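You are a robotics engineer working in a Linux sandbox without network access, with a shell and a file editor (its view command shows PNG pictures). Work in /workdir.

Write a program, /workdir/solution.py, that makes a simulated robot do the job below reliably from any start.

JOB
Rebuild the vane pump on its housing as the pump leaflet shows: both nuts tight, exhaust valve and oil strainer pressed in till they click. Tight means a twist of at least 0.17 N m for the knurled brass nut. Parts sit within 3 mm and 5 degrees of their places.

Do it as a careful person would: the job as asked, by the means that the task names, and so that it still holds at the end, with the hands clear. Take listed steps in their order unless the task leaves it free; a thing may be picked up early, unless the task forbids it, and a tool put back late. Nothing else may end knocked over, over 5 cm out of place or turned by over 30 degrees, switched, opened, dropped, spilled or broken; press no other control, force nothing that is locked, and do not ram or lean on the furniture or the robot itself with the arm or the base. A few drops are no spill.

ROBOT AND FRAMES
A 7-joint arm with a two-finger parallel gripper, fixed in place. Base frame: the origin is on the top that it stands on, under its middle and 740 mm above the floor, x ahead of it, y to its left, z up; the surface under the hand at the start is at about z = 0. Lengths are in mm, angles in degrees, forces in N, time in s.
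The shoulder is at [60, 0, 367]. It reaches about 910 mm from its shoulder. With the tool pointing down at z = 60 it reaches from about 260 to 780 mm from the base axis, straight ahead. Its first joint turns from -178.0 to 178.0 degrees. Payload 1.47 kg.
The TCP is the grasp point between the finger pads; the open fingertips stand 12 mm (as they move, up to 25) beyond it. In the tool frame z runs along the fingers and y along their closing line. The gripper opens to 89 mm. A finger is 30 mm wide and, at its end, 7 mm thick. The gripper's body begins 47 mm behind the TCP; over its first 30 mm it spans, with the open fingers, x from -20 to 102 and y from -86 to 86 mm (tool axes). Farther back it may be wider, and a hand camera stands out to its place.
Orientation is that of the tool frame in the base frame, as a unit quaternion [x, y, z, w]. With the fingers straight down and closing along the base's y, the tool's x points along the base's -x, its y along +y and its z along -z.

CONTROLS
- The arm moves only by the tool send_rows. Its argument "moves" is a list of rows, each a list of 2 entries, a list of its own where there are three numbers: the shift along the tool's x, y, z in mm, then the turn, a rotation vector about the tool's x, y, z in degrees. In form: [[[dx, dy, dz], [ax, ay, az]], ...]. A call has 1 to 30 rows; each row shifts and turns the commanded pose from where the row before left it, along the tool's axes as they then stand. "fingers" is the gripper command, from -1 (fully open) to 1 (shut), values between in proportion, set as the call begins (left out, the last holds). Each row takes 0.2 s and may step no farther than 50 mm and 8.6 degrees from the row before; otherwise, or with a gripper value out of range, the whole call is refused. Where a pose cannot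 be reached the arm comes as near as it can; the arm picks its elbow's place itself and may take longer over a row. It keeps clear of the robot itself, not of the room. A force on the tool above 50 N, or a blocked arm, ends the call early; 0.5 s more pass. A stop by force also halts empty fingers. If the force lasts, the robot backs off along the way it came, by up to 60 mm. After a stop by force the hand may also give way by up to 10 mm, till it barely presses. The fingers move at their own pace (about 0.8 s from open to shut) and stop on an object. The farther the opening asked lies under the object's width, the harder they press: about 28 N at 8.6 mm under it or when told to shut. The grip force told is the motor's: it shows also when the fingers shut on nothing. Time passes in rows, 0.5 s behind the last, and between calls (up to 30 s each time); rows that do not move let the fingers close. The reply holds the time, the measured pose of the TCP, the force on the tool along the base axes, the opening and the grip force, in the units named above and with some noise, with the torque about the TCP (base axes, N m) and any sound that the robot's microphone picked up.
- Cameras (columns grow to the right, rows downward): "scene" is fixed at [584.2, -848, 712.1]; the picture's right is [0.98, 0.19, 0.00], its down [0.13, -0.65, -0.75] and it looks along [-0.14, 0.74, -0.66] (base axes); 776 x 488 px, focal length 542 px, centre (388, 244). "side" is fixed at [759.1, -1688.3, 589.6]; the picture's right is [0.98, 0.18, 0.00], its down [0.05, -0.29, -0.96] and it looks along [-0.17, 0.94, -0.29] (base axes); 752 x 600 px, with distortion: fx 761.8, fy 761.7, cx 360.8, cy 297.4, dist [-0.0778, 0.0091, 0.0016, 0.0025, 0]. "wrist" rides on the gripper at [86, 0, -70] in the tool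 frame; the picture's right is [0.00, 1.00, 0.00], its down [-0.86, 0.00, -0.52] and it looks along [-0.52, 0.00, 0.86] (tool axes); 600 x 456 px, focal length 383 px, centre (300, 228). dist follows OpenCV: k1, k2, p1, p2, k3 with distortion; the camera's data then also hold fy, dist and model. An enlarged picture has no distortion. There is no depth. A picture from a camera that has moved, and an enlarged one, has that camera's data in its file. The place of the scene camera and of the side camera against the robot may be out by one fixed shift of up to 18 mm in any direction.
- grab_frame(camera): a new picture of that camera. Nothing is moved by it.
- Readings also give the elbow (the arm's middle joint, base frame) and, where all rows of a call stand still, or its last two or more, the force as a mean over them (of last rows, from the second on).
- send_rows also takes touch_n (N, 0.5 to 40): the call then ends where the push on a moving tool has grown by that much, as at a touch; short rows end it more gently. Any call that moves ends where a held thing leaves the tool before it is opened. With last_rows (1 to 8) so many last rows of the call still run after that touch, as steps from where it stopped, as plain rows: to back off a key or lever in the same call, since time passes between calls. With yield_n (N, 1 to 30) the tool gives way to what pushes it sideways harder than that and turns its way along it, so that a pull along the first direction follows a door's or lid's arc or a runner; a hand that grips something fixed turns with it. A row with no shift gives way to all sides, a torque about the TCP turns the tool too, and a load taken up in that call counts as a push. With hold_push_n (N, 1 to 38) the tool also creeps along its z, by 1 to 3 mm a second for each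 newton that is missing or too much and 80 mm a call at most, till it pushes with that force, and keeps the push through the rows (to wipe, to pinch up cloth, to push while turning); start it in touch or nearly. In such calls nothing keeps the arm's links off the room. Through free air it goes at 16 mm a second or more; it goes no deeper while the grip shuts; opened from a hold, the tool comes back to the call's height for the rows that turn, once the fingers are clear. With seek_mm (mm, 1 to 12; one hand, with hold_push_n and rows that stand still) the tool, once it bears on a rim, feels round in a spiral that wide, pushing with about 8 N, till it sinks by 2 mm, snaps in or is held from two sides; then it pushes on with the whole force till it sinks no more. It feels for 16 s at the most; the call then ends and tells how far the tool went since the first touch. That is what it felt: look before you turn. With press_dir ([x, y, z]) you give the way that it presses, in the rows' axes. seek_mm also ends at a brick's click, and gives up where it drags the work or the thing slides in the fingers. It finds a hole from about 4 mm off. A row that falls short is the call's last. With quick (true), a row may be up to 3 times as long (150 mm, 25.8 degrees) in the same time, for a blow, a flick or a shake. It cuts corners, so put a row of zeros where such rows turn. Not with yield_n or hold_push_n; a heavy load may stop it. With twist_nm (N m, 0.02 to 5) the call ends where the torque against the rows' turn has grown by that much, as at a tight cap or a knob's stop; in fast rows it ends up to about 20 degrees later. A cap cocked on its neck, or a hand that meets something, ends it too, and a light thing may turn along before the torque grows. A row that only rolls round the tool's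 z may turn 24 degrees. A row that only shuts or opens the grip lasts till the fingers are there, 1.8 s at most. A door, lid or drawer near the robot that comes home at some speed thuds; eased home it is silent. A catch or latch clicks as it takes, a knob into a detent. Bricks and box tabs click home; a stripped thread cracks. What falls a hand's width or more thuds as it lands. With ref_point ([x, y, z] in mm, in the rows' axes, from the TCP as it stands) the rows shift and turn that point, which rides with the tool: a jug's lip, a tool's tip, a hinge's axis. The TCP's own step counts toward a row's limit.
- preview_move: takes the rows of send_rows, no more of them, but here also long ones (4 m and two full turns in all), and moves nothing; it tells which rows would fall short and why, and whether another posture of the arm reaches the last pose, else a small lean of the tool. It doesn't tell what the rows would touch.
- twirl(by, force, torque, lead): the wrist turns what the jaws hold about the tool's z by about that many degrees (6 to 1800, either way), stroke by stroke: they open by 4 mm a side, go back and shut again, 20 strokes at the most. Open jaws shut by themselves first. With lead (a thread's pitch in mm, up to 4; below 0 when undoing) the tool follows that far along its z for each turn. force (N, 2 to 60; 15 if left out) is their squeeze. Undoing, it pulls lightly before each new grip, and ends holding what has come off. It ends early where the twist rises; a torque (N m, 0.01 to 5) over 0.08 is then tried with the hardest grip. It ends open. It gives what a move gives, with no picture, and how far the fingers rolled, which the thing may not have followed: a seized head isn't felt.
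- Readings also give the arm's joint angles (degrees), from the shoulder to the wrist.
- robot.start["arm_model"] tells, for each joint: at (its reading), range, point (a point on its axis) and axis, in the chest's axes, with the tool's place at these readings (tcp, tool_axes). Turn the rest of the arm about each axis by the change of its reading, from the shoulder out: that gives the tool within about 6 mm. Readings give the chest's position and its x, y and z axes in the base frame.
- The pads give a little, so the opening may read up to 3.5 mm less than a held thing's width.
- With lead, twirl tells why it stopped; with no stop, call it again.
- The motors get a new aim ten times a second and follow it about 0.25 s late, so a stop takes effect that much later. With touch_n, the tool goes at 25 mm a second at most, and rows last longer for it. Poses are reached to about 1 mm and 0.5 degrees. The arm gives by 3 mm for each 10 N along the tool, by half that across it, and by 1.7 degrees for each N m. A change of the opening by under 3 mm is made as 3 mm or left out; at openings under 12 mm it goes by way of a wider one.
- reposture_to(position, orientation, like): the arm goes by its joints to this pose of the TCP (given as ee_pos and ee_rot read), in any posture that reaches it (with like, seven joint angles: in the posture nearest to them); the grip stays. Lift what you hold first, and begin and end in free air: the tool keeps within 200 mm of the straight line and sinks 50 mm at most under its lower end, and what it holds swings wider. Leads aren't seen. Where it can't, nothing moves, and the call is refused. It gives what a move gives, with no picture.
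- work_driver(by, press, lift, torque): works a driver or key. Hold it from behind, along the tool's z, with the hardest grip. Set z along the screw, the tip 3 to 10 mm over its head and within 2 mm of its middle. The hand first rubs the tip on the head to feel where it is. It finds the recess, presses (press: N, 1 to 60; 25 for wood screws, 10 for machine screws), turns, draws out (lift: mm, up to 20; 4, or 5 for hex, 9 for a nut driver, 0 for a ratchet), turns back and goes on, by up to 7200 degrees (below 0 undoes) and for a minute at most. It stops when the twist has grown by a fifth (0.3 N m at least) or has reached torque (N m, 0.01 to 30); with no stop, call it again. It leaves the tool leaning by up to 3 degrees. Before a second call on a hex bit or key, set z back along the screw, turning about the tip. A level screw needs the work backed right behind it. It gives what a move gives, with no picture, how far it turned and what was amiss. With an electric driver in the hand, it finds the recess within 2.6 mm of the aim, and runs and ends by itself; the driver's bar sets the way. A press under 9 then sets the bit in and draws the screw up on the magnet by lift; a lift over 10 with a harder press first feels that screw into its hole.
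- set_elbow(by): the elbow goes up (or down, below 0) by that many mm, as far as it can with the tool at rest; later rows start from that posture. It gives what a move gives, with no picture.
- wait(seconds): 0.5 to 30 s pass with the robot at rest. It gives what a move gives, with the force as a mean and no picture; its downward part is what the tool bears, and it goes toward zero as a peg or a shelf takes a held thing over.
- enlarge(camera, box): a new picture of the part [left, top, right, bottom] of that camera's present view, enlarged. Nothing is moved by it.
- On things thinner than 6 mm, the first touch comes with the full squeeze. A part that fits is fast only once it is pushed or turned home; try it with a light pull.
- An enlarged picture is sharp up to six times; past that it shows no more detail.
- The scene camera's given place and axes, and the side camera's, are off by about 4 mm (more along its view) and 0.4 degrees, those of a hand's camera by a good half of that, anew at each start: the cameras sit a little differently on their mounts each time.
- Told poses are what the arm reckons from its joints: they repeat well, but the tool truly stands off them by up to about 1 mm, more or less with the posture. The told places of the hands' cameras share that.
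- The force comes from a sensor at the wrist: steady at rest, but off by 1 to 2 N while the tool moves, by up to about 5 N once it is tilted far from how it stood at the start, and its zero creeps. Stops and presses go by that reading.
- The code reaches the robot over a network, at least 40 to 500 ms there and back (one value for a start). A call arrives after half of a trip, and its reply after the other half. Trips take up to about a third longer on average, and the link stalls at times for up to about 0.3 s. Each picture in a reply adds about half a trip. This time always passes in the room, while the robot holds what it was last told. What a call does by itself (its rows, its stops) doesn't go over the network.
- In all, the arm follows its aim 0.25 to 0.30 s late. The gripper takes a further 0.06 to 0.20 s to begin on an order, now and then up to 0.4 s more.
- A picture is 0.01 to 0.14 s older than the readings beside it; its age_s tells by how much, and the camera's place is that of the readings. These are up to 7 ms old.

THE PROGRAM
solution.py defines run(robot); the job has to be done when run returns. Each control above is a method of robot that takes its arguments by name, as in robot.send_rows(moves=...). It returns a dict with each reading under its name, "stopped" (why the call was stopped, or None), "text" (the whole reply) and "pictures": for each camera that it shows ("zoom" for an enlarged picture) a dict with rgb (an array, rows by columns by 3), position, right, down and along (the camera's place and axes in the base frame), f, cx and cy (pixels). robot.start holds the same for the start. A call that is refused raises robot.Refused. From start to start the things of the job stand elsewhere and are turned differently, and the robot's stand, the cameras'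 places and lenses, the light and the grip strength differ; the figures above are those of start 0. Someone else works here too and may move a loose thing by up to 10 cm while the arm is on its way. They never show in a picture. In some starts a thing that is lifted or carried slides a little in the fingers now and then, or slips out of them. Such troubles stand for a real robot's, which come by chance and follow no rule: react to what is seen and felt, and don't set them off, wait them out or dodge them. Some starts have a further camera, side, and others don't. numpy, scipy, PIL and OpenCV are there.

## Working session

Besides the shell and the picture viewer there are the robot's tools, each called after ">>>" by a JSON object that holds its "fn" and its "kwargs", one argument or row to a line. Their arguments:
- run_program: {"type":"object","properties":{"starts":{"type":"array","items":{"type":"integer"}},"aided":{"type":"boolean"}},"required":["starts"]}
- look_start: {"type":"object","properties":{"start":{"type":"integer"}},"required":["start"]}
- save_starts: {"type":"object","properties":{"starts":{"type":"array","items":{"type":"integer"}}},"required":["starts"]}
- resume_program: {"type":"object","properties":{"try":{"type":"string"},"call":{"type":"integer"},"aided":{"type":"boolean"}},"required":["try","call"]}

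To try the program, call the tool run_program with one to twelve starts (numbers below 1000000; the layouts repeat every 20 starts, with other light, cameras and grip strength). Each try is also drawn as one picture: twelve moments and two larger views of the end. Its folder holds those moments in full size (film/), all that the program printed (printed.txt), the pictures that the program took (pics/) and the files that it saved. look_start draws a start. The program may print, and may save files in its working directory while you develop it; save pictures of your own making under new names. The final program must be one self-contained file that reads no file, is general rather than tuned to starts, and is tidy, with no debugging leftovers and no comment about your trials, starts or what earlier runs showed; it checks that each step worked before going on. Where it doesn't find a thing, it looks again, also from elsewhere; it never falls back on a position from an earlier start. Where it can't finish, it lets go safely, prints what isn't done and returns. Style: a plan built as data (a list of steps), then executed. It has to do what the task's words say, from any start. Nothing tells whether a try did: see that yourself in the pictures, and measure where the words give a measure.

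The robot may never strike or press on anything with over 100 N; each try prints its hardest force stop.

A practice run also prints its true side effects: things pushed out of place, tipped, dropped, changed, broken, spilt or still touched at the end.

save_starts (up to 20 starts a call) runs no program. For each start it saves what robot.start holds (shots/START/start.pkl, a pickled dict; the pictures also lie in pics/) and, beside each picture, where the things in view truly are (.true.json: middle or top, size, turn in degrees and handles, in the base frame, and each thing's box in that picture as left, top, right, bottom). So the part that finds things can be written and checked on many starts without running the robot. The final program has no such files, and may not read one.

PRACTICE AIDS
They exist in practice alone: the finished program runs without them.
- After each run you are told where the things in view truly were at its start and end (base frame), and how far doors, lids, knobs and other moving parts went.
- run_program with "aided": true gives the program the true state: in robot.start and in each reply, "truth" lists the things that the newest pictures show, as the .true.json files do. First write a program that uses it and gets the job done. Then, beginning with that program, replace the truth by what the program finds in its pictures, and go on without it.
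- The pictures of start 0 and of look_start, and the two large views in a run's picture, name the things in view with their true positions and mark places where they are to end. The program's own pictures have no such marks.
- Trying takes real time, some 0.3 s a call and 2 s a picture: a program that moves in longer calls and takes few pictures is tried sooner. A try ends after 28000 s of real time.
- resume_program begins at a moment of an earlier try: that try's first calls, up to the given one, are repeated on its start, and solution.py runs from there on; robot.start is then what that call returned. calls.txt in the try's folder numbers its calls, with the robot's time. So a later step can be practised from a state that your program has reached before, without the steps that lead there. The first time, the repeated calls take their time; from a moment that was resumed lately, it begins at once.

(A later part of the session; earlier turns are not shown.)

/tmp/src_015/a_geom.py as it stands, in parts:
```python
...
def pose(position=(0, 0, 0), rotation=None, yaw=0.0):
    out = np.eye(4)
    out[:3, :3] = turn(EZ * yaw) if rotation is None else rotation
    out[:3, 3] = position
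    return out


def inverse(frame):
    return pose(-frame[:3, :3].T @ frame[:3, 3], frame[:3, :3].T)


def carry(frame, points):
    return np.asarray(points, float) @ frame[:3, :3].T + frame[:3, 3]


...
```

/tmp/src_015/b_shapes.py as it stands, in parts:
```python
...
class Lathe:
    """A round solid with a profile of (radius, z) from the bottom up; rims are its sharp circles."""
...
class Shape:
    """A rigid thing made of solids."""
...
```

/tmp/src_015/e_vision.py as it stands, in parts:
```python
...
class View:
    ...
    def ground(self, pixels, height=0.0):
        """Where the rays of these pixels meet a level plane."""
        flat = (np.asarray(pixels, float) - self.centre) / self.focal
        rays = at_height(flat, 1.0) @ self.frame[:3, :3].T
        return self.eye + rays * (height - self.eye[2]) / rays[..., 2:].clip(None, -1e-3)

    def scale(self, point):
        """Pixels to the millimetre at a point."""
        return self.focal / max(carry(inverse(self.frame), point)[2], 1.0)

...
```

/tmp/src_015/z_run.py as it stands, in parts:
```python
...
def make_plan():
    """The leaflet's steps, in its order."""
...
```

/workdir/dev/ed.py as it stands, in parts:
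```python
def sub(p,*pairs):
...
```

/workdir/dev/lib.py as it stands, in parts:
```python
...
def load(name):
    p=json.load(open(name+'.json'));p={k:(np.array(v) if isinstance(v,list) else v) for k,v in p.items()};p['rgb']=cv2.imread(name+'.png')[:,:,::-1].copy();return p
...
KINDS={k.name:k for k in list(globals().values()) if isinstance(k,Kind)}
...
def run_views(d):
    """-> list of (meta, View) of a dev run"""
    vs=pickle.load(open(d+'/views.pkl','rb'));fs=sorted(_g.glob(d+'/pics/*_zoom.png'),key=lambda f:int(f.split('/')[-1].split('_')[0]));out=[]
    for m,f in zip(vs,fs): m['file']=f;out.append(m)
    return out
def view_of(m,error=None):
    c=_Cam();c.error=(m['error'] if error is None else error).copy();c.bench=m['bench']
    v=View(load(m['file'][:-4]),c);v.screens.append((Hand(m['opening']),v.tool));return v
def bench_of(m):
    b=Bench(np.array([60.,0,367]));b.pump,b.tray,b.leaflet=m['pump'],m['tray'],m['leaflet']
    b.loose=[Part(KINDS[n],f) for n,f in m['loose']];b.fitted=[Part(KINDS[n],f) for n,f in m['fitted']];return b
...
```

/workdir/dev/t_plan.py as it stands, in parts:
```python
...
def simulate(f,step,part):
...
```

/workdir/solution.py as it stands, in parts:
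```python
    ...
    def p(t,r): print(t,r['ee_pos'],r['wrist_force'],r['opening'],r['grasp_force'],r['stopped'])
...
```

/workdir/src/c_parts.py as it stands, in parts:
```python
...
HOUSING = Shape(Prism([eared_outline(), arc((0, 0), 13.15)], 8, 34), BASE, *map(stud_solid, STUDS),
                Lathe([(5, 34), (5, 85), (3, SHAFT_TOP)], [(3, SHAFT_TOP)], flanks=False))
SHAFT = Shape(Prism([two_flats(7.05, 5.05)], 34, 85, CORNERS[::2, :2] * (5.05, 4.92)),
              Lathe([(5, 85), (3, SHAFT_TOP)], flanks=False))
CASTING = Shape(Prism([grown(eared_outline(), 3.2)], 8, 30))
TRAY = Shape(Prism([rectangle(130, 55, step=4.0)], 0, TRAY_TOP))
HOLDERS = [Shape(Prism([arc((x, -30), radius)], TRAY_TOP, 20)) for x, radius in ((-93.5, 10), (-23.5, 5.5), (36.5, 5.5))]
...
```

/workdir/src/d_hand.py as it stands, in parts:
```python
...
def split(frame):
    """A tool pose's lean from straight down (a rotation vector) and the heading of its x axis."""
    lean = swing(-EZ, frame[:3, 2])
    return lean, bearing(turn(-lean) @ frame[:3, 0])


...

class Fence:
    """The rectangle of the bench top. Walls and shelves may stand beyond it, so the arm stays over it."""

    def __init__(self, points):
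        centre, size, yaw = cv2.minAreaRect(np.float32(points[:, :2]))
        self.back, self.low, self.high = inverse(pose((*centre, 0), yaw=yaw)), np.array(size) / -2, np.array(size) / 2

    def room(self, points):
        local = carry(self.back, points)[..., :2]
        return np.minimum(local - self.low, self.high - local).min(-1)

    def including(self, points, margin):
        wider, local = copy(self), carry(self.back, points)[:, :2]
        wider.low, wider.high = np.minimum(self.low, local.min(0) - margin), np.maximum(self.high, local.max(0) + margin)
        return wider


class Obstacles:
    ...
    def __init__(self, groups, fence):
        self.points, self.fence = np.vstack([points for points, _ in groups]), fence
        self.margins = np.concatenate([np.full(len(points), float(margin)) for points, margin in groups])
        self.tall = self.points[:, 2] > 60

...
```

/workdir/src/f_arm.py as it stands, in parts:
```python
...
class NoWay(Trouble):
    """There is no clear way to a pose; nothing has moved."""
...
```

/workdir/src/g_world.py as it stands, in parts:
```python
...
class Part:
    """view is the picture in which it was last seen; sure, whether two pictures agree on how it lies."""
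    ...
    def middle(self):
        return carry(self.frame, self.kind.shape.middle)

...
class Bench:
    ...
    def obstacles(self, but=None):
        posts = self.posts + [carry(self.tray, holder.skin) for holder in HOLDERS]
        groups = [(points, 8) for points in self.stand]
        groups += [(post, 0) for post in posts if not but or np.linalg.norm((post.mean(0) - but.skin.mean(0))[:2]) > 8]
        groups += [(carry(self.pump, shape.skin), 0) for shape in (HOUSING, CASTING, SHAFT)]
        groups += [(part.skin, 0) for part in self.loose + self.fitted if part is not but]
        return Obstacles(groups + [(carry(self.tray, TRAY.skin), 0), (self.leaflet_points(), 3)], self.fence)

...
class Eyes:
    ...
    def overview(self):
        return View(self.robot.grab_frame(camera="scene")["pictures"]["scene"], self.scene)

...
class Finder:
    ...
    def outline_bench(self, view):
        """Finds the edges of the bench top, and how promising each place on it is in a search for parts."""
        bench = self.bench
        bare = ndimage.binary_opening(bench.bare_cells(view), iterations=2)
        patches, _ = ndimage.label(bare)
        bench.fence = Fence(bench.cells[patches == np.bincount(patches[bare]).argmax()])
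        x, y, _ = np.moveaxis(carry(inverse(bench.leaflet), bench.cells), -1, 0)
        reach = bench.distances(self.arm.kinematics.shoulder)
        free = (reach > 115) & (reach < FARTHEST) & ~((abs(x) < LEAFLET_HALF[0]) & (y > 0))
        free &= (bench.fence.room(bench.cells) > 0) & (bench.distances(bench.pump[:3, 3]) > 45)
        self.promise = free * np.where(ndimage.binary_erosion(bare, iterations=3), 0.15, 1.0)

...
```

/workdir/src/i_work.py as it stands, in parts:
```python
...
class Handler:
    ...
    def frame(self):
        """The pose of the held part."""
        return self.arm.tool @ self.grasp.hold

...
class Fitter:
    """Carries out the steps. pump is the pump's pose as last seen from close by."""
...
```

View /workdir/v/m.png

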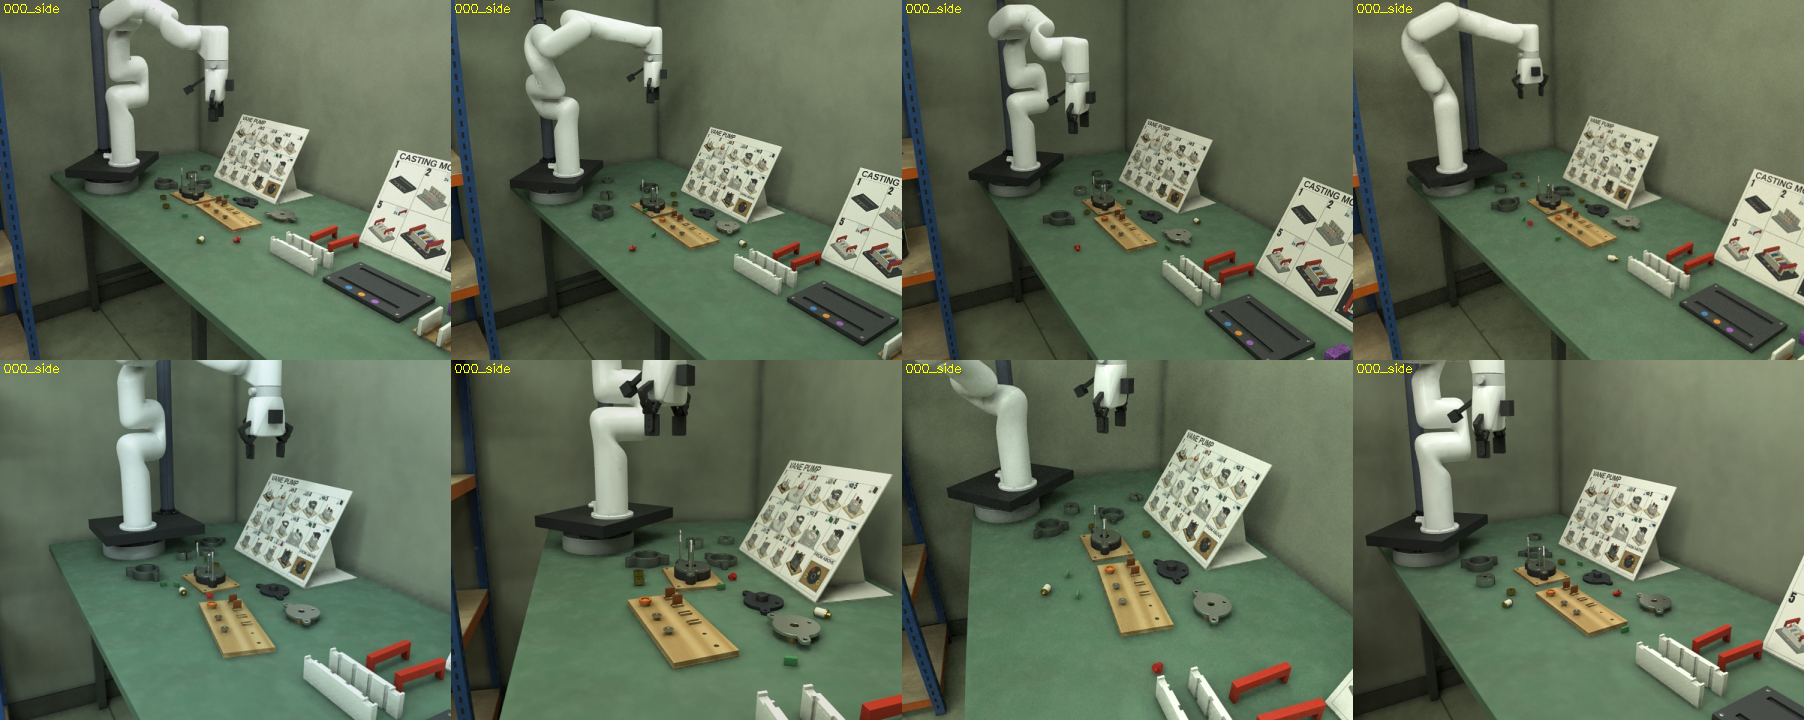

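```bash
cd /workdir; cat dev/ed.py
python3 - <<'E'
exec(open('/workdir/dev/ed.py').read())
sub('d_hand.py',(('class Fence:','    def room(self, points):'),'''class Fence:
    """The rectangle of the bench top. Walls and shelves may stand beyond it, but in front there is an aisle."""
    AISLE = 140.0

    def __init__(self, points, frame):
        self.back = inverse(frame)
        local = carry(self.back, points)[:, :2]
        self.low, self.high = local.min(0), local.max(0)

    def with_aisle(self):
        wider = copy(self)
        wider.low = self.low - (0, self.AISLE)
        return wider

'''),('self.points, self.fence = np.vstack([points for points, _ in groups]), fence','self.points, self.fence = np.vstack([points for points, _ in groups]), fence.with_aisle()'))
sub('g_world.py',('        bench.fence = Fence(bench.cells[patches == np.bincount(patches[bare]).argmax()])\n',
'''        square = max((bench.pump @ pose(yaw=yaw) for yaw in range(0, 360, 90)), key=lambda frame: frame[:3, 1] @ bench.leaflet[:3, 1])
        bench.fence = Fence(bench.cells[patches == np.bincount(patches[bare]).argmax()], square)
'''),('for shape in (HOUSING, CASTING, SHAFT)]','for shape in (HOUSING, CASTING, SHAFT, SCREWS)]'),
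('groups = [(points, 8) for points in self.stand]','groups = list(zip(self.stand, (3, 3, 8, 8)))'))
sub('c_parts.py',('TRAY = Shape(','SCREWS = Shape(*(Lathe([(4.2, 8), (3.2, 9.5), (1, 10.3)], centre=corner * (66, 48.5) + (0, 2.3)) for corner in CORNERS[::2, :2]))\nTRAY = Shape('))
E
cat > dev/t_case.py <<'E'
"""replay real failure states: t_case.py '[(run,call,kindname,near_xy)]'"""
import sys
args=sys.argv[1:];sys.argv=['x']
exec(open('/workdir/dev/t_plan.py').read().split("if __name__")[0])
class RunRob(Rob):
    def __init__(s,d): s.start=pickle.load(open(d+'/start.pkl','rb'))
def real(run,call):
    d='/workdir/runs/'+run;plan=make_plan();f=Fitter(RunRob(d),[s.kind for s in plan]);b=f.bench
    m=[m for m in run_views(d) if m['call']<=call][-1];c=bench_of(m);S=pickle.load(open(d+'/states.pkl','rb'));st=S[max([k for k in S if k<=call] or [min(S)])]
    b.pump,b.tray,b.leaflet,b.loose,b.fitted,b.posts=st['pump'],st['tray'],st['leaflet'],c.loose,c.fitted,st['posts']
    if call==0 or not b.loose: b.loose=[Part(KINDS[x[0]],x[1]) for x in st['loose']]
    f.eyes.scene.error=st['serror'];f.finder.outline_bench(f.eyes.overview());return f,plan
CASES=[('016_start46',306,'short rotor',(80,190)),('016_start47',530,'exhaust valve',(468,-697)),('016_start57',273,'green vane',(284,-453)),('016_start58',546,'green vane',(376,-152)),('016_start58',512,'green vane',(362,-144)),('016_start57',284,'green vane',(237,-498))]
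if __name__=='__main__':
  for i in eval(args[0]):
    run,call,name,xy=CASES[i];K=KINDS[name]
    for c in range(call,call+30):
        if not any(m['call']==c and any(n==name and np.linalg.norm(x[:2,3]-xy)<25 for n,x in m['loose']) for m in run_views('/workdir/runs/'+run)): continue
        f,plan=real(run,c);break
    part=min((p for p in f.bench.loose if p.kind is K),key=lambda p:np.linalg.norm(p.middle[:2]-xy));t=time.time()
    print(run,name,part.middle,part.rest,round(part.tilt),simulate(f,plan[len(f.bench.fitted)],part),f'{time.time()-t:.0f}s',flush=True)
E
cat > /tmp/v5.py <<'E'
exec(open('/workdir/dev/lib.py').read())
for r,c,uv in (('016_start58',515,(237,133)),('016_start58',509,(163,167)),('016_start57',258,(267,461-380)),('016_start57',258,(479,705-380)),('016_start57',279,(341,457-380))):
    m={m['call']:m for m in run_views('runs/'+r)}[c];v=view_of(m);g=v.ground(np.array(uv)*1.2,8.7);print(carry(inverse(m['pump']),g),16.5*1.2/v.scale(g))
E
python3 /tmp/v5.py; OMP_NUM_THREADS=1 python3 -m cProfile -s cumtime dev/t_case.py '[3]' | head -32 | cut -c1-130
```

```text
def sub(p,*pairs):
    p='/workdir/src/'+p;s=open(p).read()
    for a,b in pairs:
        if isinstance(a,tuple):
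            i=s.index(a[0]);j=s.index(a[1],i) if a[1] else len(s);s=s[:i]+b+s[j:]
        else:
            assert s.count(a)==1,(p,a,s.count(a));s=s.replace(a,b)
    open(p,'w').write(s)
[ 64.89 -45.31   8.7 ] 4.086548311234004
[ 64.91 -45.14   8.7 ] 4.127355415809552
[64.95 50.06  8.7 ] 4.011479013714036
[ 65.59 -45.11   8.7 ] 4.746741435412058
[ 64.99 -44.47   8.7 ] 3.8475563354737248
         631178 function calls (615076 primitive calls) in 0.477 seconds

   Ordered by: cumulative time

   ncalls  tottime  percall  cumtime  percall filename:lineno(function)
       57    0.003    0.000    1.016    0.018 __init__.py:1(<module>)
    408/1    0.005    0.000    0.481    0.481 {built-in method builtins.exec}
        1    0.000    0.000    0.481    0.481 t_case.py:1(<module>)
        1    0.000    0.000    0.426    0.426 <string>:1(<module>)
    488/7    0.002    0.000    0.364    0.052 <frozen importlib._bootstrap>:1349(_find_and_load)
    487/7    0.002    0.000    0.364    0.052 <frozen importlib._bootstrap>:1304(_find_and_load_unlocked)
    468/7    0.001    0.000    0.363    0.052 <frozen importlib._bootstrap>:911(_load_unlocked)
    380/7    0.001    0.000    0.363    0.052 <frozen importlib._bootstrap_external>:1017(exec_module)
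  1156/14    0.001    0.000    0.362    0.026 <frozen importlib._bootstrap>:480(_call_with_frames_removed)
        1    0.000    0.000    0.358    0.358 a_geom.py:1(<module>)
   367/42    0.001    0.000    0.318    0.008 <frozen importlib._bootstrap>:1398(_handle_fromlist)
   464/44    0.000    0.000    0.281    0.006 {built-in method builtins.__import__}
        2    0.000    0.000    0.252    0.126 _support_alternative_backends.py:1(<module>)
    26/23    0.000    0.000    0.249    0.011 __init__.py:71(import_module)
    26/23    0.000    0.000    0.249    0.011 <frozen importlib._bootstrap>:1383(_gcd_import)
6637/4745    0.002    0.000    0.237    0.000 {built-in method builtins.hasattr}
      4/1    0.000    0.000    0.236    0.236 __init__.py:129(__getattr__)
        1    0.000    0.000    0.120    0.120 _ndimage_api.py:1(<module>)
        1    0.000    0.000    0.113    0.113 _array_api.py:1(<module>)
        1    0.000    0.000    0.113    0.113 _interpolation.py:1(<module>)
       10    0.000    0.000    0.091    0.009 __init__.py:707(__getattr__)
        1    0.000    0.000    0.079    0.079 _orthogonal.py:1(<module>)
      380    0.002    0.000    0.061    0.000 <frozen importlib._bootstrap_external>:1090(get_code)
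      102    0.000    0.000    0.060    0.001 _docscrape.py:579(__init__)
      102    0.000    0.000    0.053    0.001 _docscrape.py:140(__init__)
       30    0.001    0.000    0.051    0.002 <string>:11(run_views)
       68    0.000    0.000    0.044    0.001 _util.py:1202(decorator)
```

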